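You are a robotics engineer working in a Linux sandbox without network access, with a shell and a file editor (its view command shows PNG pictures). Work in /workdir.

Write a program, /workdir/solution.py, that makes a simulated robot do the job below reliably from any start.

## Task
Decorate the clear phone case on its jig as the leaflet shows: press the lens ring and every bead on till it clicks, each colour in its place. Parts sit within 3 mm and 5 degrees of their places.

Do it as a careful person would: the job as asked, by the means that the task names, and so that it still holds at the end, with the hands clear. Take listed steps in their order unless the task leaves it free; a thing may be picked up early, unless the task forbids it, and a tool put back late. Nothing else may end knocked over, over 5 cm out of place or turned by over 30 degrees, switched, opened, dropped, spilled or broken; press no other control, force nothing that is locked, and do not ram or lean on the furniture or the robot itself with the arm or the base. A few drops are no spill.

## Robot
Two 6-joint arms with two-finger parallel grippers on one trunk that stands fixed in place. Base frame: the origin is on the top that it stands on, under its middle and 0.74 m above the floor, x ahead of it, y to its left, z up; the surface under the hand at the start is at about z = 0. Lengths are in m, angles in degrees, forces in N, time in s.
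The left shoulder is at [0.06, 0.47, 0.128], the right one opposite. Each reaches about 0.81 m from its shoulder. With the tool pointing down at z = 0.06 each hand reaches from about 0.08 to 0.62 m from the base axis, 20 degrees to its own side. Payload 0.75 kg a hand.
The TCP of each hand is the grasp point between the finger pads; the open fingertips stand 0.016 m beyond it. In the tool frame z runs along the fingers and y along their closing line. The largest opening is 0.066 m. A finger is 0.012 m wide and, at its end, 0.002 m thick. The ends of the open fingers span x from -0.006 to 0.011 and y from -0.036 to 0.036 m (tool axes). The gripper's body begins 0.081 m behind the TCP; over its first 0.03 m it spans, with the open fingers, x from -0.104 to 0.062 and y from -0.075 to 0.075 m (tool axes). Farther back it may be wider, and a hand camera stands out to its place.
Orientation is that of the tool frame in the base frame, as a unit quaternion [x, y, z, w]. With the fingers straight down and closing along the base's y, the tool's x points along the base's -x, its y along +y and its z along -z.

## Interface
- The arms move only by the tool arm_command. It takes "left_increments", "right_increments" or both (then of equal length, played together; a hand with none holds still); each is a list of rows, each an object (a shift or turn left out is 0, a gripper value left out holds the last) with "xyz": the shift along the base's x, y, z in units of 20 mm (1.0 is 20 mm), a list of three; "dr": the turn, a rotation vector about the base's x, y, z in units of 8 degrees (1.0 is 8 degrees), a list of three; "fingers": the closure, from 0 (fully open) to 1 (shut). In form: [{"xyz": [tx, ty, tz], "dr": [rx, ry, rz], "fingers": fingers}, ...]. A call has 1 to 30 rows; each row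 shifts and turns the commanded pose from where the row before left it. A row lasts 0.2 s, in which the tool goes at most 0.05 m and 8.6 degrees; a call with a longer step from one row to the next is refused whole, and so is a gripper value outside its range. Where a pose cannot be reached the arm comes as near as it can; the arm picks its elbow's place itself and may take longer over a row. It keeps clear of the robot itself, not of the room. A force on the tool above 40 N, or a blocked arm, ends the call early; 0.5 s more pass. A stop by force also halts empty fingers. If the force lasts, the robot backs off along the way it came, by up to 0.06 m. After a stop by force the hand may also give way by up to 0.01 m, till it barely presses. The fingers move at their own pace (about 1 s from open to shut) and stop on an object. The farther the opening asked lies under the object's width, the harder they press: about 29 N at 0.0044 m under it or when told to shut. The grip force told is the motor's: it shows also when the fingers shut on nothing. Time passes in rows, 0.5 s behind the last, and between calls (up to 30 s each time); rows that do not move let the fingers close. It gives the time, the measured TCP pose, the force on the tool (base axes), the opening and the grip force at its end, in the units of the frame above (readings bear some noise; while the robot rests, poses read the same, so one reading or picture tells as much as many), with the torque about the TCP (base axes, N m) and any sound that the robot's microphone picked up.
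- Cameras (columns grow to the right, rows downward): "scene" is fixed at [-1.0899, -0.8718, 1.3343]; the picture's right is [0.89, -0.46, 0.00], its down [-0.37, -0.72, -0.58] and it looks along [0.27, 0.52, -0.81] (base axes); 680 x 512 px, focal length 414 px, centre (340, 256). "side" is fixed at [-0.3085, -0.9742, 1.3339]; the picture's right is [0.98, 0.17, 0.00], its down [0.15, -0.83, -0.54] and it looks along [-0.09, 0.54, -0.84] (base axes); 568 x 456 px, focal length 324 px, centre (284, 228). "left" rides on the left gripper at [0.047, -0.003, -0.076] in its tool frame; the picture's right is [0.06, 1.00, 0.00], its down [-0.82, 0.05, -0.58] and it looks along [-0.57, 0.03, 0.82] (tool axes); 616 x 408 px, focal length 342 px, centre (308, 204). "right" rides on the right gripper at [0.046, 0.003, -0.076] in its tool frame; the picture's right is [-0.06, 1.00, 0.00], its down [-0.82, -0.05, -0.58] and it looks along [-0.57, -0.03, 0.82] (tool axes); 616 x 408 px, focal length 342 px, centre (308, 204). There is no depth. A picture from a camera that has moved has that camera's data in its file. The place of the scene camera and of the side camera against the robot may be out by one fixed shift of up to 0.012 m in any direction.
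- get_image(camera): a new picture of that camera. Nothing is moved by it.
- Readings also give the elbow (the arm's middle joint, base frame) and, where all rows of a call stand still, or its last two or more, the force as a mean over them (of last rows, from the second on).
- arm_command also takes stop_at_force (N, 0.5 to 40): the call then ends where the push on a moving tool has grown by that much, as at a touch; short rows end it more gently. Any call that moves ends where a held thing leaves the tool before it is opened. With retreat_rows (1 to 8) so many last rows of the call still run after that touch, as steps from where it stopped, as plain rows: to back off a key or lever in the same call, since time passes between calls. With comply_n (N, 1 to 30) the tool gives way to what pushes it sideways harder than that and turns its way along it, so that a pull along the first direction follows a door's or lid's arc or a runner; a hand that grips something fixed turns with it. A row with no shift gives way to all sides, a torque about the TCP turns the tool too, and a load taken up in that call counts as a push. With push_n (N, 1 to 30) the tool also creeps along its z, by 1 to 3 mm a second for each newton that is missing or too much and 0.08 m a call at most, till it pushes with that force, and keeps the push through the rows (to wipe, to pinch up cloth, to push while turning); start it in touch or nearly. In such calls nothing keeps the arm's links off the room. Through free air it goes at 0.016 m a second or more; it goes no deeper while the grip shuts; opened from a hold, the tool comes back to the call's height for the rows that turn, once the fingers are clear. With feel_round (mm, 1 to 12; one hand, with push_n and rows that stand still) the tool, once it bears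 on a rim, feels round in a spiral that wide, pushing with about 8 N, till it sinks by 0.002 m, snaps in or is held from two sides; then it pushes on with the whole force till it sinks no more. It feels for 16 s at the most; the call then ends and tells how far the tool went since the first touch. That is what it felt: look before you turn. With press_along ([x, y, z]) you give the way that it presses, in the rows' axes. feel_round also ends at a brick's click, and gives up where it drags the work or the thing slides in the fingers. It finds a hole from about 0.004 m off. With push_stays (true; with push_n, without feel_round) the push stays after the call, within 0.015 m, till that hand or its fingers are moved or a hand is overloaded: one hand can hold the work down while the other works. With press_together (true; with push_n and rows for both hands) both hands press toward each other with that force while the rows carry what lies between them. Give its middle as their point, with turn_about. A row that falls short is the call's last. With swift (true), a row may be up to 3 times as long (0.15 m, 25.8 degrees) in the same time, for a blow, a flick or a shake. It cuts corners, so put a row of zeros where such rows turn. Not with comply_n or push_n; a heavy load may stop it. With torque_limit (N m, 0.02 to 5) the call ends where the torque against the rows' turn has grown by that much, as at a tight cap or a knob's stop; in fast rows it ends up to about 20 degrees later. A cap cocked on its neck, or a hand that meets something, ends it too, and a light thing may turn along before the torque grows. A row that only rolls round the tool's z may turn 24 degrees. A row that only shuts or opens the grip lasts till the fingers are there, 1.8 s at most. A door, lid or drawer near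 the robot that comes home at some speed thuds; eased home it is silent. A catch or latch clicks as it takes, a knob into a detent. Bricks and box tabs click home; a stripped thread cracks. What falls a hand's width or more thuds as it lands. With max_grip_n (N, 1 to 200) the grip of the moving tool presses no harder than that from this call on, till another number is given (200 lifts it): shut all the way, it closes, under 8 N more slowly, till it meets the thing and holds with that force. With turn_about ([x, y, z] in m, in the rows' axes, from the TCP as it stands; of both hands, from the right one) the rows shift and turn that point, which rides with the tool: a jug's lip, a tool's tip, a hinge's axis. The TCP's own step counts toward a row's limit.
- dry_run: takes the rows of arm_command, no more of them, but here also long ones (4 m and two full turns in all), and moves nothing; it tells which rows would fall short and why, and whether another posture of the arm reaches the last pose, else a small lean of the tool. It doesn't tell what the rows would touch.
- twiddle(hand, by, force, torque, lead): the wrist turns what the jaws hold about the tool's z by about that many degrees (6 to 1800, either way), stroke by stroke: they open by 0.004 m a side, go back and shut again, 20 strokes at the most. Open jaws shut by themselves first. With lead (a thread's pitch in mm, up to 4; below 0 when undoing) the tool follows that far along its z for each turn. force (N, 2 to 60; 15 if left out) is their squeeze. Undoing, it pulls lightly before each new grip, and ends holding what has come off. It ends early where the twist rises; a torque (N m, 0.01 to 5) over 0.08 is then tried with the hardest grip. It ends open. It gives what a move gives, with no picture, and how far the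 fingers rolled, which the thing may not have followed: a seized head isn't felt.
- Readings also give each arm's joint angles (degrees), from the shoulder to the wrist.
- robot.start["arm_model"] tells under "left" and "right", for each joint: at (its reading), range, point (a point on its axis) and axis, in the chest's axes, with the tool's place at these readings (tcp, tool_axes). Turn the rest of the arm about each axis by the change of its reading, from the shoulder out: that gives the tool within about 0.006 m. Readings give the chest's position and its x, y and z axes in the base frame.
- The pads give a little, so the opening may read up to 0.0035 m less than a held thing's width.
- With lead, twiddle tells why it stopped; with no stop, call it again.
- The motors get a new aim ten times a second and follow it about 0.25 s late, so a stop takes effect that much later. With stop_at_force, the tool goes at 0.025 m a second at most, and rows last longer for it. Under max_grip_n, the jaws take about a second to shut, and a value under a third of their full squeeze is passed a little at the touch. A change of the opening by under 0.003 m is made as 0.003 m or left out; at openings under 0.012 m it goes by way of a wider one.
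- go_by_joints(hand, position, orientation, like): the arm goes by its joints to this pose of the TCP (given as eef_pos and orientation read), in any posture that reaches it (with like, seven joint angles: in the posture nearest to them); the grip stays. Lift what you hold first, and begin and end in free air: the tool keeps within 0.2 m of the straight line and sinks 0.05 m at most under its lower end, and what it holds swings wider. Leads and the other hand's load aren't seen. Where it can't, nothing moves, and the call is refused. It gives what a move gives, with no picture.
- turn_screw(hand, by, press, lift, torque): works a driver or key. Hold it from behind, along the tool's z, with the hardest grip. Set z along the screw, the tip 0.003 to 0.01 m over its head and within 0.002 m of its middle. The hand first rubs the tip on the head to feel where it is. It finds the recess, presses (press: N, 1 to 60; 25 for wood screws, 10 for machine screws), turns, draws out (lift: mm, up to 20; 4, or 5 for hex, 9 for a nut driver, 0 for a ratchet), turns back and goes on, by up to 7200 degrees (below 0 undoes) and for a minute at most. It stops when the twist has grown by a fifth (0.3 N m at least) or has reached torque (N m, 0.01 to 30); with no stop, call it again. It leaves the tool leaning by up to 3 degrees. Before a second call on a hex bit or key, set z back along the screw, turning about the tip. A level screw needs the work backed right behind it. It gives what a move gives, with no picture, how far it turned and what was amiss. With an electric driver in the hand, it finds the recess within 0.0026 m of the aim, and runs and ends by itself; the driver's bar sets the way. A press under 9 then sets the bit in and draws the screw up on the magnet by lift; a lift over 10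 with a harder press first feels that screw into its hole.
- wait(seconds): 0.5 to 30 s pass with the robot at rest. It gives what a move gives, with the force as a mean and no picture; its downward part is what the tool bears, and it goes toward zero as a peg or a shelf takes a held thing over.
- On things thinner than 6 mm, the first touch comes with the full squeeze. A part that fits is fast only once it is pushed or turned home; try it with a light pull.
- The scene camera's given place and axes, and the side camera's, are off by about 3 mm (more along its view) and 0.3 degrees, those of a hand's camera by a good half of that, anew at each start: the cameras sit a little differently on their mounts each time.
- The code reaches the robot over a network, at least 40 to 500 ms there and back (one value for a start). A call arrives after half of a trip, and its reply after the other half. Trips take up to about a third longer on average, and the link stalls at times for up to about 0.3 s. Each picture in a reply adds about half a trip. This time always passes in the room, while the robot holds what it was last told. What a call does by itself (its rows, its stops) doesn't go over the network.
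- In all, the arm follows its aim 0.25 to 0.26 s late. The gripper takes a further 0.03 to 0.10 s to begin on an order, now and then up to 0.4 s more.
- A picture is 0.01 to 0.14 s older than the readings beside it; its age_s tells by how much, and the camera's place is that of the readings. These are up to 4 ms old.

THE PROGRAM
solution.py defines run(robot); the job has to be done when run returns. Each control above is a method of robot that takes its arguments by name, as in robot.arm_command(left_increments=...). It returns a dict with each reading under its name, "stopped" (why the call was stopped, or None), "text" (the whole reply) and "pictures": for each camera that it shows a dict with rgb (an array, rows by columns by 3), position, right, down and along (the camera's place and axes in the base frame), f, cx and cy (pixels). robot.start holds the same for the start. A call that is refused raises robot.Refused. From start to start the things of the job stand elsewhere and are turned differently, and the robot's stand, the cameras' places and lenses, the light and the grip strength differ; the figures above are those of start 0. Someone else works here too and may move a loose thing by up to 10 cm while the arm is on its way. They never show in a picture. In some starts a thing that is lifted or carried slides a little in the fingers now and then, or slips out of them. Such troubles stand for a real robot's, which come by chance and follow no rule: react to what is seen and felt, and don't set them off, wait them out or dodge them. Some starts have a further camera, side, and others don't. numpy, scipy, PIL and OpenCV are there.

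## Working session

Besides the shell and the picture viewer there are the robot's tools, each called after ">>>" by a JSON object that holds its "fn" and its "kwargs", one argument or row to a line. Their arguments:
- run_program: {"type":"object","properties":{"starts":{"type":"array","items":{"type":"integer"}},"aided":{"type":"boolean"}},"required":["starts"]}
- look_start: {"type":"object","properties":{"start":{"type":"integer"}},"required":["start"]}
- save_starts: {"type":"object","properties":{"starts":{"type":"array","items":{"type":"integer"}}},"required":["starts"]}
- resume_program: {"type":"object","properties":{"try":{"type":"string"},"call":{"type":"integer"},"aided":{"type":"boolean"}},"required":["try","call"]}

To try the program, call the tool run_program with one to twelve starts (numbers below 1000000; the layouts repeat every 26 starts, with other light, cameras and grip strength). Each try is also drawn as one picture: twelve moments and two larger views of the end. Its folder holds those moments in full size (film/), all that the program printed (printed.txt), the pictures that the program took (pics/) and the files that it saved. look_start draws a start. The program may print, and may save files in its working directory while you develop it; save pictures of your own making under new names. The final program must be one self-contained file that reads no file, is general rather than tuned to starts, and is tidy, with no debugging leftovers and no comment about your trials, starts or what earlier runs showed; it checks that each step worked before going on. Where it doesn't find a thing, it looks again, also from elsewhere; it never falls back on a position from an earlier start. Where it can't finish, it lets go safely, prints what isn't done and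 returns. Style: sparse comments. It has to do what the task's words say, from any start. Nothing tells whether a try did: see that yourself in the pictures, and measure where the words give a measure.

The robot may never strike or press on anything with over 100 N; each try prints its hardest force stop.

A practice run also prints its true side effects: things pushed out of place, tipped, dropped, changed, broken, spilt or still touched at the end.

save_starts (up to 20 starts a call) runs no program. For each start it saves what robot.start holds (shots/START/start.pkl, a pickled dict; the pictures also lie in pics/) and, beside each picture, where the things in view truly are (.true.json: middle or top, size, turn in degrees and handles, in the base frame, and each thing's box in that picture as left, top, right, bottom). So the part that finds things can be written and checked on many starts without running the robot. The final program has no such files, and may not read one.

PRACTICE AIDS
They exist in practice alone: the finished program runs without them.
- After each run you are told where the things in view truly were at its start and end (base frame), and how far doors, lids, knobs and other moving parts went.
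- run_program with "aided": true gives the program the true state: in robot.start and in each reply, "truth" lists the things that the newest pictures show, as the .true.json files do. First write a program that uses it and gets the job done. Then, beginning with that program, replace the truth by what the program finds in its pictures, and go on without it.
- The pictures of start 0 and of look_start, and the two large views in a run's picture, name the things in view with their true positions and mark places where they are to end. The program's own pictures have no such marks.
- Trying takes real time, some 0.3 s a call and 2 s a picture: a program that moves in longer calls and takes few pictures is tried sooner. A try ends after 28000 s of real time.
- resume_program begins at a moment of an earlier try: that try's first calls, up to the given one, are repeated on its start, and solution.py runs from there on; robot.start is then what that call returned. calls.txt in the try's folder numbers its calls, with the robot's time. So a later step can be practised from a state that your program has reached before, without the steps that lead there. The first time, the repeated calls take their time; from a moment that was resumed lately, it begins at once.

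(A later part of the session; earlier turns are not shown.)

View /workdir/my/a.png

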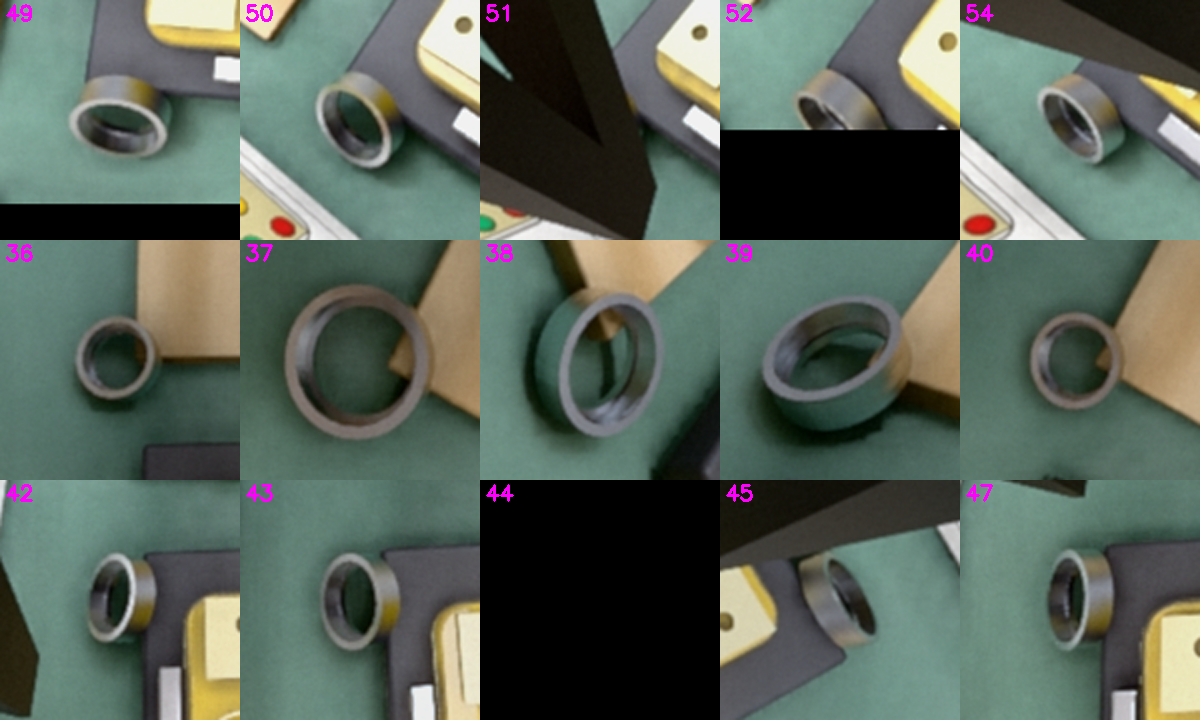

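```bash
cd /workdir && wc -l src/*.py && cat build.sh && cat src/job.py
```

```text
   245 src/arm.py
   208 src/bead.py
   187 src/bench.py
   101 src/case.py
    75 src/debug.py
    54 src/exp1.py
    43 src/exp2.py
    45 src/exp3.py
    23 src/exp3b.py
    66 src/exp4.py
    11 src/exp4a.py
    42 src/exp5.py
   120 src/exp6.py
    43 src/exp7.py
    14 src/exp8.py
    19 src/exp9.py
    22 src/exp9a.py
    12 src/inject.py
   503 src/job.py
    84 src/kin.py
   193 src/plan.py
  2110 total
#!/bin/sh
# build.sh final | build.sh <limit>  (debug build; 0 = all seats)
cd /workdir
cat src/kin.py src/arm.py src/case.py src/bead.py src/bench.py src/plan.py src/job.py > solution.py
if [ "$1" != final ]; then cat src/debug.py >> solution.py; echo "LIMIT=${1:-0}" >> solution.py; fi
python3 -c "exec(open('solution.py').read())"


SIGHT = unit([-0.33, 0, 0.94])
# Calibration views as (heading, side to look from, tilt, distance).
CALIBRATION = [(0, 0, 5, 0.25), (-50, 0, 10, 0.22), (-100, -50, 25, 0.2), (-140, 0, 35, 0.18), (-30, -70, 35, 0.2),
               (0, 0, 35, 0.17), (40, 60, 30, 0.22), (100, 20, 15, 0.16), (140, 0, 35, 0.2)]
SURVEY = [(-0.13, 0.08), (0, 0.08), (0.12, 0.08), (0.12, 0.28), (0, 0.28), (-0.13, 0.28)]


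class Job:
    def __init__(self, robot):
        self.robot, self.random = robot, np.random.default_rng(0)
        self.arms = [Arm(robot, "left"), Arm(robot, "right")]
        self.first_views = {arm: View(arm, robot.start["pictures"][arm.name]) for arm in self.arms}
        self.bench, self.case, self.loose, self.seats = Bench([arm.shoulder for arm in self.arms]), None, [], []
        self.held = self.lost_at = None
        self.update_relief()

    @property
    def arm(self):
        return self.arms[0]

    def update_relief(self, without=None):
        heights = self.bench.heights.copy()
        for part in self.loose:
            if part is not without:
                part.draw(heights, 0.002)
        for seat in self.seats:
            if seat.filled and seat is not without:
                seat.home.draw(heights, 0)
        self.relief = Relief(heights)

    # Moving

    def use(self, arm):
        if arm is not self.arm:
            self.park()
            self.arms.reverse()

    def park(self):
        self.travel(self.arm.joints(np.array([0.27, self.arm.side * 0.5, 0.25]), attitude(0, 0)))

    def rise(self, least=0.0):
        arm, (p, R) = self.arm, self.arm.pose()
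        above = self.relief.hover(p, R, arm.width, least)
        if above[2] < p[2] + 0.01:
            return
        if all(arm.joints(end, R, 2 * DEG) is not None for end in (p, above)):
            arm.glide(above, R)
        else:
            arm.follow(arm.between(arm.q, arm.q - (0, 3 * (above[2] - p[2]), 0, 0, 0, 0), 0.008))

    def travel(self, goal, opening=None):
        arm, pace = self.arm, 0.02 if self.held else 0.03
        self.rise()
        stops = plan_way(arm, self.relief, goal, {arm.width, opening or arm.width})
        if stops is None:
            raise Trouble("there is no free way for the arm")
        arm.follow([q for a, b in zip(stops, stops[1:]) for q in arm.between(a, b, pace)], opening)

    def come_over(self, p, R, opening=None):
        above = np.max([self.relief.hover(p, R, width, 0.025) for width in (self.arm.width, opening) if width], axis=0)
        goal = self.arm.joints(above, R, 3 * DEG)
        if goal is None:
            raise Trouble("the way down is out of reach")
        self.travel(goal, opening)

    # Looking

    def look_at(self, target, distance, sides=(UP,), earlier=()):
        """A view of the target from near one of these sides, and from another side than the earlier views."""
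        arm, options = self.arm, []
        for lean, azimuth in [(0, 0), *itertools.product((18, 35, 50), range(0, 360, 30))]:
            swing = rotmat(rz(azimuth * DEG) @ (0, lean * DEG, 0))
            way = swing[:, 2]
            cost = 4 * np.arccos(min(np.max(np.dot(sides, way)), 1)) + 3 * self.relief.hides(target, way)
            cost += 10 * any(way @ unit(view.eye - target) > np.cos(32 * DEG) for view in earlier)
            for heading in range(0, 360, 30):
                R = swing @ attitude(heading * DEG, np.arcsin(SIGHT[0]))
                p = target - R @ (arm.mount + SIGHT * distance)
                q = arm.joints(p, R, -4 * DEG)
                if q is not None:
                    options.append((cost + 0.4 * np.linalg.norm((q - arm.q) * (2, 2, 2, 1, 1, 0.7)), q, p, R))
        for _, q, p, R in sorted(options, key=lambda option: option[0]):
            if self.relief.headroom(p, R, WIDE) > 0.02:
                self.travel(q, WIDE)
                return arm.look()
        raise Trouble("there is no place to look from")

    def find_case(self):
        for y in (0, -0.12, 0.12, -0.24, 0.22):
            target, views = np.array([0.32, y, PLATE]), []
            for _ in range(4):
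                views.append(self.look_at(target, 0.26, earlier=views[1:]))
                matches = match_lattice(views[-1].ground(dark_spots(views[-1].rgb), PLATE))
                if not matches or matches[0][0] < 7:
                    break
                _, centre, yaw, _ = matches[0]
                if sole_match(matches, 13):
                    return Case(centre, yaw)
                target = np.r_[centre, PLATE]
        raise Trouble("the phone case is not to be seen")

    def calibrate(self, loose):
        """Learn the arm's true kinematics from views of the case's holes."""
        arm, views, sightings, errors = self.arm, [], [], []
        for count, (heading, azimuth, tilt, distance) in enumerate(CALIBRATION * 2):
            again = count // len(CALIBRATION)
            if again and len(sightings) >= 6 and max(errors) < 1:
                break
            target = self.case.world((0, 0), PLATE)
            outward = np.arctan2(*(target - arm.shoulder)[1::-1])
            for more in np.array([0, 10, 20]) + 5 * again:
                R = (rotmat(rz(outward) @ (0, -more * DEG, 0))
                     @ rotmat(rz(outward - arm.side * azimuth * DEG) @ (0, -tilt * DEG, 0))
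                     @ attitude(outward - arm.side * (heading + 20 * again) * DEG, 0))
                p = target - R @ (arm.mount + SIGHT * distance)
                q = arm.joints(p, R)
                if q is not None and self.relief.headroom(p, R, WIDE) > 0.02:
                    break
            else:
                continue
            self.travel(q)
            views.append(arm.look())
            sighting = self.case.sight(views[-1])
            if sighting:
                sightings.append(sighting)
                errors = self.case.calibrate(arm, sightings, loose)
            while len(sightings) > 4 and max(errors) > 1:
                del sightings[np.argmax(errors)]
                errors = self.case.calibrate(arm, sightings, loose)
        if len(sightings) < 5:
            raise Trouble(f"the {arm.name} camera cannot make out the case's holes")
        arm.balance = white_balance(views)
        views.append(self.first_views[arm])
        for view in views:
            view.refresh()
        return views

    def read_leaflet(self, views):
        patterns = [tuple(pattern) for pattern in map(read_pattern, views) if pattern]
        for y, z in itertools.product((0, 0.1, -0.1, 0.2, -0.2), (0.06, 0.12)):
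            if any(patterns.count(pattern) > 1 for pattern in patterns):
                break
            pattern = read_pattern(self.look_at(self.case.world((0.15 + 0.7 * z, y), z), 0.24, [unit((-1, 0, 1))]))
            patterns += [tuple(pattern)] if pattern else []
        if not patterns:
            raise Trouble("the leaflet cannot be read")
        return max(patterns, key=patterns.count)

    def survey(self):
        return [self.look_at(self.case.world((x, y * self.arm.side), 0), 0.28) for x, y in SURVEY]

    def prepare(self):
        views, survey = [], []
        for arm in self.arms[::-1]:
            self.use(arm)
            loose = self.case is None
            self.case = self.case or self.find_case()
            views += self.calibrate(loose)
            survey += self.survey()
        self.seats = [Seat("ring", self.case.world(LENS, LENS_FLOOR), "the lens ring")]
        self.take_in(survey, views)
        for n, (hole, colour) in enumerate(zip(HOLES, self.read_leaflet(views))):
            self.seats.append(Seat(colour, self.case.world(hole, PLATE), f"{colour} bead {n + 1} from the lens end"))

    def take_in(self, views, others=()):
        self.bench.note([*views, *others])
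        self.bench.rebuild(self.case)
        for view in views:
            self.spot(view)
        self.update_relief()

    def parts_in(self, view, shown):
        lens, found = self.seats[0], []
        for colour, pixel, radius, area in colour_blobs(view):
            centre = self.bench.hit(view, pixel, RADIUS)
            if centre is None:
                continue
            scale = (centre - view.eye) @ view.axes[:, 2] / view.f
            # The phone shows yellow through the case's sides and round its lens.
            on_phone = view.ground(pixel, 0.027)[0]
            outside = self.case.outside(on_phone) if colour == "yellow" else 1
            if outside < 0.0035 and min(centre[2], level(self.bench.heights, on_phone)) < PLATE - 0.001:
                continue
            if 0.0055 < radius * scale < 0.009 if outside < 0.012 else (
                    0.0035 < radius * scale < 0.009 and area * scale ** 2 < 6e-4):
                found.append((colour, centre))
        if not lens.filled:
            for strength, point in ring_spots(view):
                top = self.bench.hit(view, view.project(point), RING_HEIGHT)
                if strength > 0.37 and top is not None and np.linalg.norm(np.cross(
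                        unit(top - view.eye), lens.home.centre - top)) > 0.007:
                    found.append(("ring", top - UP * RING_HEIGHT / 2))
        for kind, centre in found:
            part = Part(kind, centre, blur(view, centre) + 0.004 * (not sample(shown, view.project(centre))))
            if unit(view.eye - centre)[2] > 0.6 and not self.seated(part):
                yield part

    def seated(self, part):
        return any(seat.filled and np.linalg.norm(seat.home.centre - part.centre) < 0.008 for seat in self.seats)

    def spot(self, view):
        """Bring the list of loose parts up to date with what this view shows."""
        shown = cv2.erode(unhidden(view), np.ones((31, 31)), borderValue=0)
        fresh, unseen = list(self.parts_in(view, shown)), list(self.loose)
        pairs = [(np.linalg.norm((old.centre - new.centre)[:2]), old, new)
                 for old in unseen for new in fresh if old.kind == new.kind]
        for gap, old, new in sorted(pairs, key=lambda pair: pair[0]):
            if old in unseen and new in fresh and gap < old.radius + old.blur + new.blur:
                unseen.remove(old)
                fresh.remove(new)
                if new.blur < old.blur or gap > old.blur + new.blur:
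                    old.centre, old.blur = new.centre, new.blur
        for part in unseen:
            way = unit(view.eye - part.centre)
            if way[2] > 0.88 and sample(shown, view.project(part.centre)) and part.kind != "ring":
                self.loose.remove(part)
        self.loose += fresh

    def nearer_arm(self, point):
        return min(self.arms, key=lambda arm: np.linalg.norm(point - arm.shoulder) - 0.06 * (arm is self.arm))

    def search(self, kind):
        """Look for missing parts of this kind: first where one was lost, and if none is left, all over the bench."""
        wanted = sum(seat.home.kind == kind and not seat.filled for seat in self.seats)
        targets = []
        if self.lost_at is not None:
            targets += [(wanted, self.lost_at * (1, 1, 0) + rz(n * 120 * DEG) @ (-0.08 * (n > 0), 0, 0)) for n in range(4)]
        outskirts = [(-0.24, 0.1), (-0.22, 0.3), (-0.08, 0.42), (0.1, 0.42), (0.22, 0.3), (0, 0)]
        for places, side in itertools.product((SURVEY, outskirts), (self.arm.side, -self.arm.side)):
            targets += [(1, self.case.world((x, y * side) + self.random.uniform(-0.03, 0.03, 2), 0)) for x, y in places]
        self.lost_at = None
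        for enough, target in targets:
            if sum(part.kind == kind for part in self.loose) >= enough:
                break
            self.use(self.nearer_arm(target))
            with contextlib.suppress(Trouble):
                self.take_in([self.look_at(target, 0.28)])

    def inspect(self, part):
        """Find out exactly how the part lies."""
        self.use(self.nearer_arm(part.centre))
        views = [self.look_at(part.centre, 0.17)]
        self.spot(views[0])
        if self.bench.outdated(views[0]):
            self.use(max(self.arms, key=lambda arm: arm.side * (part.centre[1] - self.case.place[1])))
            self.take_in(self.survey())
        fit = fit_ring if part.kind == "ring" else functools.partial(fit_bead, part.kind)
        base, axis, score = fit(views, part.centre)
        while score > 0.3 and len(views) < 3:
            across = frame(axis)[:, 0]
            turns = (0, 180) if part.kind != "ring" and len(views) == 1 else range(0, 360, 30)
            sides = [unit(rz(turn * DEG) @ across + UP) for turn in turns]
            views.append(self.look_at(part.centre, 0.17, sides, views))
            base, axis, score = fit(views, part.centre)
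            if abs(axis[2]) < 0.1 and score > 0.62:
                break
        self.forget(part)
        if score < 0.45 or self.seated(part.put(base, axis)):
            raise Trouble("the part is not where it was seen")
        self.loose = [other for other in self.loose if np.linalg.norm(other.centre - part.centre) > 0.009] + [part]
        if abs(axis[2]) < 0.1 or axis[2] > 0.997:
            part.axis = UP if axis[2] > 0.5 else unit(axis * (1, 1, 0))
            sag = min(np.array([0, WOOD, SHEET, JIG, PLATE]) - part.solid()[:, 2].min() - PEG * (
                part.kind != "ring" and axis[2] > 0.5), key=abs)
            part.centre = part.centre + UP * 0.7 * sag * (abs(sag) < 0.0025)
        part.blur, self.lost_at = 0.001, None

    def forget(self, part):
        self.loose, self.lost_at = [other for other in self.loose if other is not part], part.centre

    def sits(self, seat, views):
        home = seat.home
        base, axis, score = track_part(views, home.kind, home.base, UP, 0.002, (0.002, 0.08), True)
        seat.proud = base[2] - home.base[2] > 0.0012
        return score > 0.4 and np.linalg.norm((base - home.base) / (0.003, 0.003, 0.0048)) < 1 and axis[2] > 0.98

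    def check(self, seat):
        self.use(self.nearer_arm(seat.home.centre))
        views = [self.look_at(seat.home.centre, 0.17)]
        views.append(self.look_at(seat.home.centre, 0.17, earlier=views))
        seat.filled, seat.tried = self.sits(seat, views), False
        seat.clicked &= seat.filled
        self.spot(views[0])
        self.update_relief()

    # Handling

    def descend(self, p, R, opening):
        """Lower the open fingers into this pose, step by step where there is little room beside them."""
        steps = [h for h in (0.02, 0.015, 0.01) if self.relief.room(p + (h - 0.005) * UP, R, (opening,)) < 0.004] + [0.005]
        self.arm.glide(p + (steps[0] + 0.001) * UP, R, 0.005)
        for height in steps + [0]:
            leeway = (0.001, 0.002, 5) if height else (0.0007, 0.0007, 8)
            if self.arm.settle(p + R @ TIP + height * UP, R, TIP, *leeway) > leeway[1] + 0.002:
                raise Trouble("the fingers do not get down to the part")

    def pick(self, part, arm, p, R, opening):
        self.use(arm)
        self.come_over(p, R, opening)
        arm.glide(p + 0.022 * UP, R)
        base, axis, score = track_part([arm.look()], part.kind, part.base, part.axis, 0.003,
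                                       (np.diag([0.002, 0.002, 0.0004]), 0.015), part.axis[2] > 0.9)
        if score < 0.22 or np.linalg.norm(base - part.base) > 0.0035:
            self.forget(part)
            raise Trouble("the part has moved")
        p = p + base - part.base
        part.put(base, part.axis)
        self.descend(p, R, opening)
        arm.grip(0)
        self.forget(part)
        if not -0.0035 < arm.width - 2 * part.radius < 0.006:
            arm.grip(opening)
            raise Trouble("the fingers missed the part")
        held = part.seen_from(*arm.pose())
        if abs(held.axis[1]) < 0.25:
            held.centre, held.axis = held.centre * (1, 0, 1), unit(held.axis * (1, 0, 1))
        self.held, self.lost_at = held, None
        self.rise(0.03)

    def check_hold(self):
        if self.held and self.arm.width < 2 * self.held.radius - 0.004:
            self.held, self.lost_at = None, self.arm.at(TIP)
            raise Trouble("the part has slipped out of the fingers")

    def check_grip(self):
        """Follow the held part in case it has slid in the fingers."""
        self.check_hold()
        view = self.arm.look()
        part, fits = self.held.moved(*view.tool), []
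        ray = unit(part.centre - view.eye)
        spread = 0.001 * np.eye(3) - 0.0008 * np.outer(ray, ray), 0.04
        for slide in (0, -0.002, 0.002, -0.004, 0.004):
            guess = part.base + slide * unit(np.cross(ray, view.tool[1][:, 1]))
            base, axis, score = track_part([view], part.kind, guess, part.axis, 0.002, spread)
            fits.append((score + 0.08 * (slide == 0), base, axis))
        self.held = part.put(*max(fits, key=lambda fit: fit[0])[1:]).seen_from(*view.tool)

    def set_in(self, seat, R, radius):
        """Work the held part into the seat and press on it; tells whether it went in."""
        arm, home, point, clicks = self.arm, seat.home.base, self.held.base, self.arm.clicks
        mouth, inside = home + (PEG + 0.0025) * UP, False
        arm.glide(mouth + 0.001 * UP - R @ point, R, 0.005)
        arm.settle(mouth, R, point, 0.0006, 0.0013, 6)
        self.check_hold()
        seat.tried = True
        with contextlib.suppress(Trouble):
            arm.wiggle(home - 0.0015 * UP, point, radius)
            inside = arm.at(point)[2] < home[2] + PEG - 0.0015
            if inside:
                arm.press(point, (8,) if arm.clicks > clicks else (8, 13, 17), 32, SLACK)
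        return inside or arm.clicks > clicks

    def insert(self, seat):
        arm, clicks = self.arm, self.arm.clicks
        for radii in ((0.0012, 0.002, 0.003), (0.002, 0.003, 0.004)):
            plan = seating(arm, self.relief, self.held, seat)
            if not plan:
                break
            arm.failed.append(plan[1:])
            self.come_over(*plan[1:])
            self.check_grip()
            R = rotmat(np.cross(plan[2] @ self.held.axis, UP)) @ plan[2]
            if self.relief.room(seat.home.base + 0.002 * UP - R @ self.held.base, R, (arm.width,)):
                if any(self.set_in(seat, R, radius) for radius in radii):
                    arm.failed.pop()
                    self.release()
                    seat.filled = seat.clicked = arm.clicks > clicks
                    return
                self.rise(0.02)
        raise Trouble("the part does not go in")

    def release(self):
        """Let go, and keep the fingers centred on the part as they leave it."""
        arm, (p, R) = self.arm, self.arm.pose()
        openings = arm.width + np.array([0.013, 0.01, 0.008, 0.006])
        arm.grip(next((width for width in openings if self.relief.room(p + 0.003 * UP, R, (width,))), openings[-1]))
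        self.held = None
        for height in (0.001, 0.006):
            arm.settle(p + R @ TIP + height * UP, R, TIP, 0.001, 0.003, 3)
        self.rise(0.03)

    def lay_down(self, seat):
        arm, plan = self.arm, plan_rest(self.arms, self.relief, self.held, seat)
        if not plan:
            raise Trouble("there is no bare spot for the part")
        _, p, R = plan
        with arm.trying(p, R):
            self.come_over(p, R)
            arm.glide(p + 0.003 * UP, R, 0.005)
            arm.settle(p + R @ TIP, R, TIP, 0.004, 0.0007, 6)
        self.check_hold()
        self.loose.append(self.held.moved(*arm.pose()))
        self.loose[-1].blur, self.loose[-1].laid_out = 0.01, True
        self.release()

    def press_home(self, seat):
        self.update_relief(seat)
        plan = plan_press(self.arms, self.relief, seat)
        self.update_relief()
        if not plan:
            raise Trouble("the fingers cannot get at the part")
        _, arm, point, goal, R, opening = plan
        self.use(arm)
        arm.failed.append((goal - R @ point, R))
        self.come_over(goal - R @ point, R, opening)
        clicks, seat.tried = arm.clicks, True
        seat.presses += 1
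        with contextlib.suppress(Trouble):
            arm.glide(goal + 0.006 * UP - R @ point, R, 0.005)
            arm.settle(goal + 0.005 * UP, R, point, 0.0005, 0.0012, 8)
            arm.glide(goal - R @ point, R, 0.002)
            arm.press(point, (12, 18, 23, 27, 30, 33)[:2 + seat.presses], 33 + seat.presses)
        self.rise(0.03)
        seat.clicked = arm.clicks > clicks

    def fetch(self, seat):
        kind = seat.home.kind
        self.search(kind)
        parts = [part for part in self.loose if part.kind == kind]
        if not parts:
            raise Trouble("no such part is to be seen")
        part = min(parts, key=lambda part: part.misses + np.linalg.norm(part.centre - self.arm.shoulder)
                   - part.laid_out - 2 * (self.case.outside(part.centre) < 0))
        part.misses += 1
        self.inspect(part)
        self.update_relief(part)
        plan = direct = plan_transfer(self.arms, self.relief, part, seat)
        if not direct or direct[0] > 7 and not (part.laid_out and part.misses == 1):
            plan = plan_pinch(self.arms, self.relief, part) or direct
        # In a tight corner the fingers may brush what is beside the part.
        plan = plan or plan_pinch(self.arms, Relief(cv2.erode(self.relief.heights, disc(5))), part)
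        if not plan:
            raise Trouble("the fingers cannot get at the part")
        with plan[1].trying(*plan[2:4]):
            self.pick(part, *plan[1:])
        if plan is direct:
            self.insert(seat)
        else:
            self.lay_down(seat)

    def recover(self, seat):
        """Get the hand clear and empty."""
        if self.held:
            self.arm.grip(0)
            with contextlib.suppress(Trouble):
                self.check_hold()
        self.rise()
        if self.held:
            self.lay_down(seat)

    def fill(self, seat, attempts):
        for _ in range(attempts):
            try:
                self.update_relief()
                self.recover(seat)
                if seat.clicked:
                    return
                if seat.tried:
                    self.check(seat)
                if not seat.filled:
                    self.fetch(seat)
                elif seat.presses < (8 if seat.proud else 3):
                    self.press_home(seat)
                else:
                    seat.clicked = not seat.proud
                    return
            except (Trouble, self.robot.Refused) as trouble:
                print(f"{seat.name}: {trouble}")

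    def review(self):
        """See that every part is still in its place and, if a click is missing, which one stands proud."""
        missing = sum(arm.clicks for arm in self.arms) < sum(seat.clicked for seat in self.seats)
        self.use(self.nearer_arm(self.case.world((0, 0), PLATE)))
        views = [self.look_at(self.case.world((x, 0), PLATE), 0.2) for x in (0.035, -0.035)]
        for seat in self.seats:
            if missing or not any(self.sits(seat, [view]) for view in views):
                self.check(seat)
                seat.clicked &= not (missing and seat.proud)

    def finish(self):
        for step in (self.update_relief, lambda: self.recover(self.seats[-1] if self.seats else None),
                     lambda: self.held and self.release(), self.park):
            with contextlib.suppress(Trouble, self.robot.Refused):
                step()


def run(robot):
    job = Job(robot)
    try:
        job.prepare()
        for _ in range(3):
            for seat in job.seats:
                job.fill(seat, 10)
            job.review()
            if all(seat.clicked for seat in job.seats):
                break
    except (Trouble, robot.Refused) as trouble:
        print("Stopped:", trouble)
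    job.finish()
    left = [seat.name for seat in job.seats if not seat.clicked] if len(job.seats) > 1 else ["the whole job"]
    print("Not done: " + ", ".join(left) if left else "The ring and all beads have clicked into their places.")
```

```bash
cd /workdir && cat src/plan.py && cat src/arm.py
```

```text
# Angles between the fingers and a part's axis that a grip may have.
PITCHES = (-50, -45, -40, -24, -12, 0, 12, 24, 36, 48, 54, 60, 66)


class Part:
    """A bead or the ring; `blur` is how far off its place may be, `axis` points from underside to top."""

    def __init__(self, kind, centre, blur=0.0, axis=UP):
        self.kind, self.centre, self.blur, self.axis = kind, centre, blur, axis
        self.misses, self.laid_out = 0, False
        self.radius, self.height = (RING[1], RING_HEIGHT) if kind == "ring" else (RADIUS, HEIGHT)

    @property
    def base(self):
        return self.centre - self.axis * self.height / 2

    def put(self, base, axis):
        self.centre, self.axis = base + axis * self.height / 2, axis
        return self

    def moved(self, p, R):
        return Part(self.kind, p + R @ self.centre, axis=R @ self.axis)

    def seen_from(self, p, R):
        return self.moved(-R.T @ p, R.T)

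    def solid(self):
        profile = [(0, self.radius), (self.height, self.radius)] if self.kind == "ring" else sum(PROFILES, [])
        return lathe(profile, self.base, self.axis)

    def draw(self, heights, margin):
        cell, reach = cells(self.centre), 25
        window = heights[max(cell[1] - reach, 0):cell[1] + reach, max(cell[0] - reach, 0):cell[0] + reach]
        y, x = np.indices(window.shape) - np.minimum(cell[::-1], reach)[:, None, None]
        r = np.maximum(np.hypot(x, y) * CELL - margin, 0) / self.radius
        top = self.solid()[:, 2].max() if self.kind == "ring" else self.centre[2] + RADIUS * np.sqrt(np.abs(1 - r ** 2))
        np.maximum(window, np.where(r <= 1, top, 0), out=window, casting="unsafe")


class Seat:
    def __init__(self, kind, base, name):
        self.home, self.name, self.presses = Part(kind, base).put(base, UP), name, 0
        self.filled = self.clicked = self.tried = self.proud = False


def reach_cost(arm, relief, p, R, openings):
    """How awkward it is to come straight down into this pose; infinite if it cannot be done."""
    q = arm.joints(p, R)
    room = 0 if q is None or arm.joints(p + 0.06 * UP, R) is None else relief.room(p, R, openings)
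    if not room or relief.headroom(p, R, max(openings)) < -0.038:
        return np.inf
    limits = np.minimum(q - LOWER, HIGHER - q) / (np.array([10, 10, 20, 30, 15, 10]) * DEG)
    failures = sum(np.linalg.norm(p - p0) < 0.012 and np.linalg.norm(R - R0) < 0.5 for p0, R0 in arm.failed)
    return 0.003 / room + 2 * np.sum(np.maximum(1 - limits, 0) ** 2) + 0.15 * abs(q[3]) + 4 * failures


def cheapest(options):
    best = min(options, key=lambda option: option[0], default=None)
    return best if best and np.isfinite(best[0]) else None


def plan_way(arm, relief, goal, openings):
    """Joint angles to pass through so that the gripper gets to the goal clear of everything."""
    stops = [arm.q, goal]
    for q in stops[:2]:
        p, R = arm.pose(q)
        stops += [arm.joints(p + rise * UP, R, 3 * DEG) for rise in (0.025, 0.05, 0.1)]
        stops += [np.r_[q[0], np.multiply(posture, DEG), q[5]] for posture in ((3, 105, 0, 72), (-20, 115, 0, 85))]
    stops = np.array([q for q in stops if q is not None])
    lengths = np.linalg.norm((stops[:, None] - stops) * (3, 3, 3, 1, 1, 1), axis=2) + 0.05

    @functools.cache
    def free(a, b):
        path = [stops[a]] + arm.between(stops[a], stops[b], 0.018)
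        gaps = np.array([min(relief.headroom(*arm.pose(q), opening) for opening in openings) for q in path])
        return np.all(gaps > (0.014 if a else np.minimum(0.014, np.maximum.accumulate(gaps) - 0.002)))

    while True:
        before, route = dijkstra(lengths, indices=0, return_predecessors=True)[1], [1]
        while route[0] > 0:
            route.insert(0, before[route[0]])
        if route[0] < 0:
            return None
        blocked = next((leg for leg in zip(route, route[1:]) if not free(*leg)), None)
        if not blocked:
            return stops[route]
        lengths[blocked] = 0


def seating(arm, relief, held, seat):
    """The best (cost, position, axes) of the tool for setting what it holds upright into the seat."""
    options, width = [], 2 * held.radius
    for heading in np.arange(0, 360, 15) * DEG:
        R = rz(heading) @ frame(held.axis).T
        p = seat.home.base - R @ held.base
        options.append((reach_cost(arm, relief, p + 0.001 * UP, R, (width, width + 0.002)), p, R))
    return cheapest(options)


def grasps(part):
    """Side grips that leave the underside free, as (cost, position, axes, kind of grip)."""
    for spin in np.arange(0, 360, 15) * DEG:
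        axes = frame(part.axis) @ rz(spin)
        if abs(axes[2, 1]) > 0.2:
            continue
        for pitch, rise in itertools.product(PITCHES, (0.0015, 0.003, 0.0045)[:2 + (part.kind == "ring")]):
            R, sine = axes @ attitude(0, pitch * DEG), np.sin(pitch * DEG)
            if R[2, 2] < -0.58:
                beyond = np.clip(0.006 * sine, -0.0022, 0.0022)
                tip = part.base + axes @ (beyond, 0, rise + 0.0045 * abs(sine))
                cost = abs(sine) + 0.5 * (pitch < 0) + 600 * rise + 4 * abs(axes[2, 1]) + R[2, 2]
                yield cost, tip - R @ TIP, R, (pitch, rise)


def plan_transfer(arms, relief, part, seat):
    """The best (cost, arm, position, axes, opening) for a grip in which the part can go straight to its seat."""
    options, width = [], 2 * part.radius
    for rank, arm in enumerate(arms):
        seatings = {}
        for cost, p, R, grip in grasps(part):
            for gap in (0.011, 0.006):
                picking = reach_cost(arm, relief, p, R, (width, width + gap)) + 0.012 / gap
                if np.isfinite(picking) and grip not in seatings:
                    seatings[grip] = seating(arm, relief, part.seen_from(p, R), seat)
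                if seatings.get(grip):
                    options.append((cost + picking + seatings[grip][0] + 0.5 * rank, arm, p, R, width + gap))
    return cheapest(options)


def levelled(kind, axis):
    """(cost, axes) of the tool that bring a held part nearest to how it should lie: a bead on its side, the ring flat."""
    tilts = np.arange(-39, 52, 3) * DEG
    costs = np.abs(axis[0] * np.sin(tilts) + axis[2] * np.cos(tilts) + (kind == "ring")) + 0.05 * tilts ** 2
    return costs.min(), attitude(0, tilts[costs.argmin()])


def plan_pinch(arms, relief, part):
    """Like plan_transfer, but any grip will do that lifts the part out of where it lies."""
    options, solid = [], part.solid()
    for roll, offset in itertools.product((0, 10, -10, 22, -22), (0, 0.002, -0.002, 0.004, -0.004)):
        for heading, tilt in itertools.product(range(0, 360, 10), (0, 15, -15, 30, -30, 45, -45)):
            R = attitude(heading * DEG, tilt * DEG) @ rx(roll * DEG)
            local = solid @ R
            a, b = (local[np.abs(local[:, 1] - end(local[:, 1])) < 0.0003].mean(axis=0) for end in (np.min, np.max))
            width, skew = b[1] - a[1], np.linalg.norm((b - a)[::2])
            cost = (300 * skew + 200 * width + (abs(tilt) + abs(roll)) / 30 + 1e5 * offset ** 2
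                    + 3 * levelled(part.kind, part.axis @ R)[0])
            for (rank, arm), depth, gap in itertools.product(enumerate(arms), (0.004, 0.002), (0.01, 0.005)):
                p = R @ (np.r_[(a + b)[:2] / 2 + (offset, 0), max(a[2], b[2]) + depth] - TIP)
                picking = reach_cost(arm, relief, p, R, (width, width + gap)) + 0.006 / depth + 0.012 / gap
                options.append((cost + picking + 0.5 * rank, arm, p, R, width + gap))
        if min(option[0] for option in options) < 9:
            break
    return cheapest(options)


def plan_rest(arms, relief, held, seat):
    """A pose that lays the held part level on a bare spot, if possible so that it can go on to its seat."""
    arm, width, R = arms[0], 2 * held.radius, levelled(held.kind, held.axis)[1]
    lying = held.moved(0, R)
    lowest = min(lying.solid()[:, 2].min() - 0.0005, np.min(FINGER_SKIN @ R[2]) - 0.001)
    room = cv2.distanceTransform((relief.heights == 0).astype(np.uint8), cv2.DIST_L2, 3) * CELL
    spots = np.array([(x, y * arm.side, 0) for x in np.arange(0.14, 0.42, 0.03) for y in np.arange(-0.06, 0.46, 0.03)])
    spots, options = spots[level(room, spots) > held.radius + 0.015], []
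    for taker in arms:
        costs = (np.abs(np.linalg.norm(spots - taker.shoulder, axis=1) - 0.36) - 3 * np.minimum(level(room, spots), 0.06)
                 + 3 * np.maximum(np.linalg.norm(spots - arm.shoulder, axis=1) - 0.5, 0))
        for spot in spots[np.argsort(costs)[:6]]:
            for turn in map(rz, np.arange(0, 360, 30) * DEG):
                p = spot - turn @ np.r_[lying.centre[:2], lowest]
                cost = reach_cost(arm, relief, p + 0.001 * UP, turn @ R, (width + 0.015,))
                if np.isfinite(cost):
                    onward = plan_transfer([taker], relief, held.moved(p, turn @ R), seat)
                    options.append((0.3 * cost + (onward[0] if onward else 30), p, turn @ R))
            if any(option[0] < 5.5 for option in options):
                return cheapest(options)
    return cheapest(options)


def plan_press(arms, relief, seat):
    """How to bear on a seated part with the fingertips: (cost, arm, point of the tool, its goal, axes, opening)."""
    options, home = [], seat.home
    for (rank, arm), heading, tilt in itertools.product(enumerate(arms), range(0, 360, 15), (0, 8, 16, 24)):
        R = attitude(heading * DEG, tilt * DEG)
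        if home.kind == "ring":
            point, goal, opening = TIP + (0.005 * (tilt > 0), 0, 0), home.base + home.height * UP, sum(RING) - 0.0015
        else:
            point, goal, opening = TIP, home.centre - 0.006 * R[:, 2], 0.005
        cost = reach_cost(arm, relief, goal - R @ point, R, (opening,)) + tilt / 12 + 0.7 * rank
        options.append((cost, arm, point, goal, R, opening))
    return cheapest(options)


LOWER = np.array([-170, -60, 36, -150, 20, -166]) * DEG
HIGHER = np.array([170, 66, 165, 150, 121, 166]) * DEG
STIFFNESS = np.array([43, 265, 227, 78, 37, 10.4])
FRICTION = np.array([0.14, 1.05, 0.38, 0.1, 0.17, 0.18]) * DEG
DROOP = np.array([0, -2.25, -1.0, -0.55, -0.3, 0.18]) * DEG
FIRM, SLACK = 200, 3
WIDE, TIP = 0.066, np.array([0.0035, 0.0, 0.016])
# Spread of the calibration: joint zeros, base shift, base tilt, camera shift, camera turn.
SPREAD = np.r_[np.array([2, 1, 1, 5, 3, 4]) * DEG, 0.03, 0.03, 0.005, [0.6 * DEG] * 2,
               [0.002] * 3, [0.2 * DEG] * 3]


class Trouble(Exception):
    """A step did not work out and may be tried again."""


class View:
    """A hand camera's picture with the joint angles it was taken at."""

    def __init__(self, arm, picture):
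        self.arm, self.raw, self.width = arm, picture["rgb"], arm.width
        self.f, self.centre = picture["f"], np.array([picture["cx"], picture["cy"]]) - 0.5
        R = camera_axes(picture) @ arm.mount_axes.T
        self.q = inverse(arm.shoulder, picture["position"] - R @ arm.mount, R)
        if self.q is None:
            self.q = arm.q
        self.refresh()

    def refresh(self):
        self.rgb = np.minimum(self.raw * self.arm.balance, 255 * self.arm.balance.min()).astype(np.float32)
        (self.eye, self.axes), self.tool = self.arm.camera(self.q), self.arm.pose(self.q)

    def project(self, points):
        local = (points - self.eye) @ self.axes
        return self.f * local[..., :2] / np.maximum(local[..., 2:], 1e-3) + self.centre

    def rays(self, pixels):
        d = np.c_[(np.reshape(pixels, (-1, 2)) - self.centre) / self.f, np.ones(np.size(pixels) // 2)]
        return d @ self.axes.T / np.linalg.norm(d, axis=1, keepdims=True)

    def ground(self, pixels, z):
        d = self.rays(pixels)
        return self.eye + d * (z - self.eye[2]) / np.minimum(d[:, 2:], -1e-3)


def camera_axes(picture):
    return Rotation.from_matrix(np.c_[picture["right"], picture["down"], picture["along"]]).as_matrix()


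class Arm:
    """One arm: its calibrated kinematics and a servo that makes up for friction and droop."""

    def __init__(self, robot, name):
        start = robot.start
        self.robot, self.name, self.side = robot, name, 1 if name == "left" else -1
        self.shoulder = np.round(np.add(start["arm_model"][name]["point"][1], start["chest position"]), 3)
        self.cal, self.balance, self.clicks, self.failed = np.zeros(len(SPREAD)), np.ones(3), 0, []
        self.trim, self.lean, self.friction = np.zeros(6), np.zeros(6), 0.85 * FRICTION
        self.read(start)
        self.order = self.command(self.q)
        p, R = forward(self.shoulder, self.q)
        picture = start["pictures"][name]
        self.mount, self.mount_axes = R.T @ (picture["position"] - p), R.T @ camera_axes(picture)

    def read(self, reply):
        n = self.name
        R = Rotation.from_quat(reply[n + "_orientation"]).as_matrix()
        self.q = inverse(self.shoulder, np.array(reply[n + "_eef_pos"]), R)
        if self.q is None:
            flip = -self.side
            self.q = np.delete(reply[n + "_joint angles"], 2) * [flip, 1, 1, flip, 1, flip] * DEG
        self.width, self.force = reply[n + "_width"], np.linalg.norm(reply[n + "_wrist_force"])
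        self.listen(reply)

    def listen(self, reply):
        """Count the parts heard to click in, less those heard to pop out."""
        for heard in re.findall("heard:.*", reply.get("text", "")):
            self.clicks += len(re.findall("snap|click", heard)) - heard.count("pop")

    def command(self, q):
        """The order that should bring the soft joints to rest at q."""
        return q + self.droop(q) + self.trim + self.friction * self.lean

    def droop(self, q):
        axes, (p, R) = jacobian(q)[3:].T, forward(self.shoulder, q)
        elbow = rz(q[0]) @ ry(q[1]) @ UPPER
        load = p - (HAND - 0.05) * R[:, 2] - self.shoulder
        levers = np.array([load, load + 0.7 * elbow, load - elbow, R[:, 2], R[:, 2], R[:, 0]])
        return DROOP * np.sum(axes * np.cross(levers, -UP), axis=1)

    def pose(self, q=None, cal=None):
        cal = self.cal if cal is None else cal
        p, R = forward(0, (self.q if q is None else q) + cal[:6])
        tilt = rx(cal[9]) @ ry(cal[10])
        return self.shoulder + cal[6:9] + tilt @ p, tilt @ R

    def camera(self, q, cal=None):
        cal = self.cal if cal is None else cal
        p, R = self.pose(q, cal)
        return p + R @ (self.mount + cal[11:14]), R @ rotmat(cal[14:17]) @ self.mount_axes

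    def joints(self, p, R, slack=0.0):
        """Joint readings that put the tool truly at this pose, or None if it is out of reach."""
        tilt = rx(self.cal[9]) @ ry(self.cal[10])
        q = inverse(0, tilt.T @ (p - self.shoulder - self.cal[6:9]), tilt.T @ R)
        if q is None:
            return None
        q = q - self.cal[:6]
        return q if np.all(q > LOWER - slack) and np.all(q < HIGHER + slack) else None

    @contextlib.contextmanager
    def trying(self, p, R):
        """Remember this pose if the step goes wrong, so that the next plan is a different one."""
        self.failed.append((p, R))
        yield
        self.failed.pop()

    def look(self):
        """A picture, taken once the arm has come to rest."""
        for _ in range(4):
            reply = self.robot.get_image(camera=self.name)
            self.listen(reply)
            view = View(self, reply["pictures"][self.name])
            drift, self.q = np.linalg.norm(view.eye - self.camera(self.q)[0]), view.q
            if drift < 0.001:
                break
        return view

    def send(self, orders, opening=None, squeeze=FIRM):
        rows, (p, R) = [], forward(self.shoulder, self.order)
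        for order in orders:
            p1, R1 = forward(self.shoulder, order)
            shift, turn = (p1 - p) / 0.02, rotvec(R1 @ R.T) / (8 * DEG)
            n = int(max(np.linalg.norm(shift) / 2.4, np.linalg.norm(turn) / 1.05)) + 1
            rows += [{"xyz": (shift / n).tolist(), "dr": (turn / n).tolist()} for _ in range(n)]
            p, R = p1, R1
        if opening is not None:
            rows[0]["fingers"] = float(np.clip(1 - opening / WIDE, 0, 1))
        self.order = orders[-1]
        for i in range(0, len(rows), 30):
            reply = self.robot.arm_command(**{self.name + "_increments": rows[i:i + 30]}, max_grip_n=squeeze)
            self.read(reply)
            if reply["stopped"] or "out of reach" in reply["text"]:
                self.order, self.trim = self.q, np.zeros(6)
                raise Trouble(f"the {self.name} arm stopped short")

    def follow(self, path, opening=None):
        orders, last = [], self.q
        for q in path:
            self.lean = np.clip(self.lean + (q - last) / (0.1 * DEG), -1, 1)
            orders.append(self.command(q))
            last = q
        self.send(orders + orders[-1:] * 2, opening)
        # The robot takes only increments, so its standing order is reckoned from where the arm came to rest.
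        self.order = self.order + 0.7 * (self.command(self.q) - self.trim - self.order)
        self.trim = 0.3 * self.trim

    def between(self, a, b, pace=0.03):
        n = 1
        while True:
            path = np.linspace(a, b, n + 1)
            poses = [forward(0, q) for q in path]
            need = max(max(np.linalg.norm(v[0] - u[0]) / pace, np.linalg.norm(v[1] - u[1]) / (11 * DEG))
                       for u, v in zip(poses, poses[1:]))
            if need <= 1:
                return list(path[1:])
            n = int(n * need) + 1

    def glide(self, p, R, pace=0.008):
        """Move in a straight line."""
        p0, R0 = self.pose()
        turn = rotvec(R @ R0.T)
        n = int(max(np.linalg.norm(p - p0) / pace, np.linalg.norm(turn) / (4 * DEG))) + 1
        path = [self.joints(p0 + (p - p0) * t, rotmat(turn * t) @ R0, 3 * DEG) for t in np.arange(1, n + 1) / n]
        if any(q is None for q in path) or np.abs(np.diff([self.q] + path, axis=0)).max() > 30 * DEG:
            raise Trouble("a straight move is out of reach")
        self.follow(path)

    def at(self, point):
        p, R = self.pose()
        return p + R @ point

    def jacobian(self, point):
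        J = jacobian(self.q + self.cal[:6])
        J[:3] += np.cross(J[3:].T, self.pose()[1] @ point).T
        return J

    def error(self, goal, R, point):
        return np.r_[goal - self.at(point), rotvec(R @ self.pose()[1].T)]

    def nudge(self, error, point, slack):
        """One correction of a point of the tool, made mostly with the joints that run lightly."""
        weight = 1 / np.r_[slack, [1.5 * DEG] * 3]
        A = np.vstack([self.jacobian(point) * weight[:, None], np.eye(6) / (2 * DEG)])
        step = np.linalg.lstsq(A, np.r_[error * weight, np.zeros(6)], rcond=None)[0]
        aim, lean = self.q + step, self.lean
        self.lean = np.clip(step / (0.06 * DEG), -1, 1)
        self.send([self.command(aim)] * 2)
        miss = np.clip(aim - self.q, -0.4 * DEG, 0.4 * DEG)
        self.trim = np.clip(self.trim + 0.5 * miss, -DEG, DEG)
        self.friction[1] = np.clip(self.friction[1] + 0.08 * miss[1] * (self.lean - lean)[1], 0.4 * DEG, 1.6 * DEG)

    def settle(self, goal, R, point, beside, above, tries):
        """Bring a point of the tool to the goal within these leeways; gives the distance that is left."""
        slack = np.array([beside, beside, above])
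        for attempt in range(tries + 1):
            error = self.error(goal, R, point)
            if np.all(np.abs(error[:3]) < slack * (1 + 0.1 * attempt)) and np.linalg.norm(error[3:]) < 2.5 * DEG:
                break
            if attempt < tries:
                self.nudge(np.r_[np.clip(error[:3], -0.006, 0.006), error[3:]], point, slack)
        return np.linalg.norm(error[:3])

    def wiggle(self, goal, point, radius, rows=16):
        """Lower a point of the tool to the goal in small circles, so that what it holds finds its seat."""
        J, shift = self.jacobian(point), goal - self.at(point)
        moves, orders = np.linalg.inv(J)[:, :3], []
        self.lean = np.clip(moves @ shift / (0.3 * DEG), -1, 1) * (0, 1, 1, 0, 0, 0)
        for k in range(1, rows + 1):
            swing = rz(k * 72 * DEG)[:, 0] * (k < rows)
            q = self.q + moves @ (shift * (1, 1, 0.3 * min(k / 3, 1) + 0.7 * k / rows) + radius * swing)
            drag = J[:3].T @ swing * 1.5 * k / rows / STIFFNESS
            orders.append(self.command(q) + drag)
        self.send(orders + orders[-1:])

    def press(self, point, forces, limit, squeeze=FIRM):
        """Bear down on a point of the tool, rocking it a little, harder and harder until something clicks."""
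        rest, clicks, place, last = self.order, self.clicks, self.at(point), 0
        for force in forces:
            sliding = np.linalg.norm((self.at(point) - place)[:2]) > 0.0025
            if self.clicks > clicks or sliding or last and self.force + force - last > limit:
                break
            loads = [-f * UP for f in np.arange(last + 3, force, 3)]
            loads += [0.12 * force * rz(k * 72 * DEG)[:, 0] - force * UP for k in range(6)] + [-force * UP]
            self.send([rest + self.jacobian(point)[:3].T @ load / STIFFNESS for load in loads])
            last = force
        # A part that is still gripped firmly when the push ends may be levered out again.
        light = rest + (self.order - rest) * 8 / last
        self.send([(self.order + light) / 2, light])
        self.send([light] * 5 + [(light + rest) / 2, rest], squeeze=squeeze)

    def grip(self, opening):
        self.send([self.order] * 4, opening, SLACK if opening else FIRM)
```

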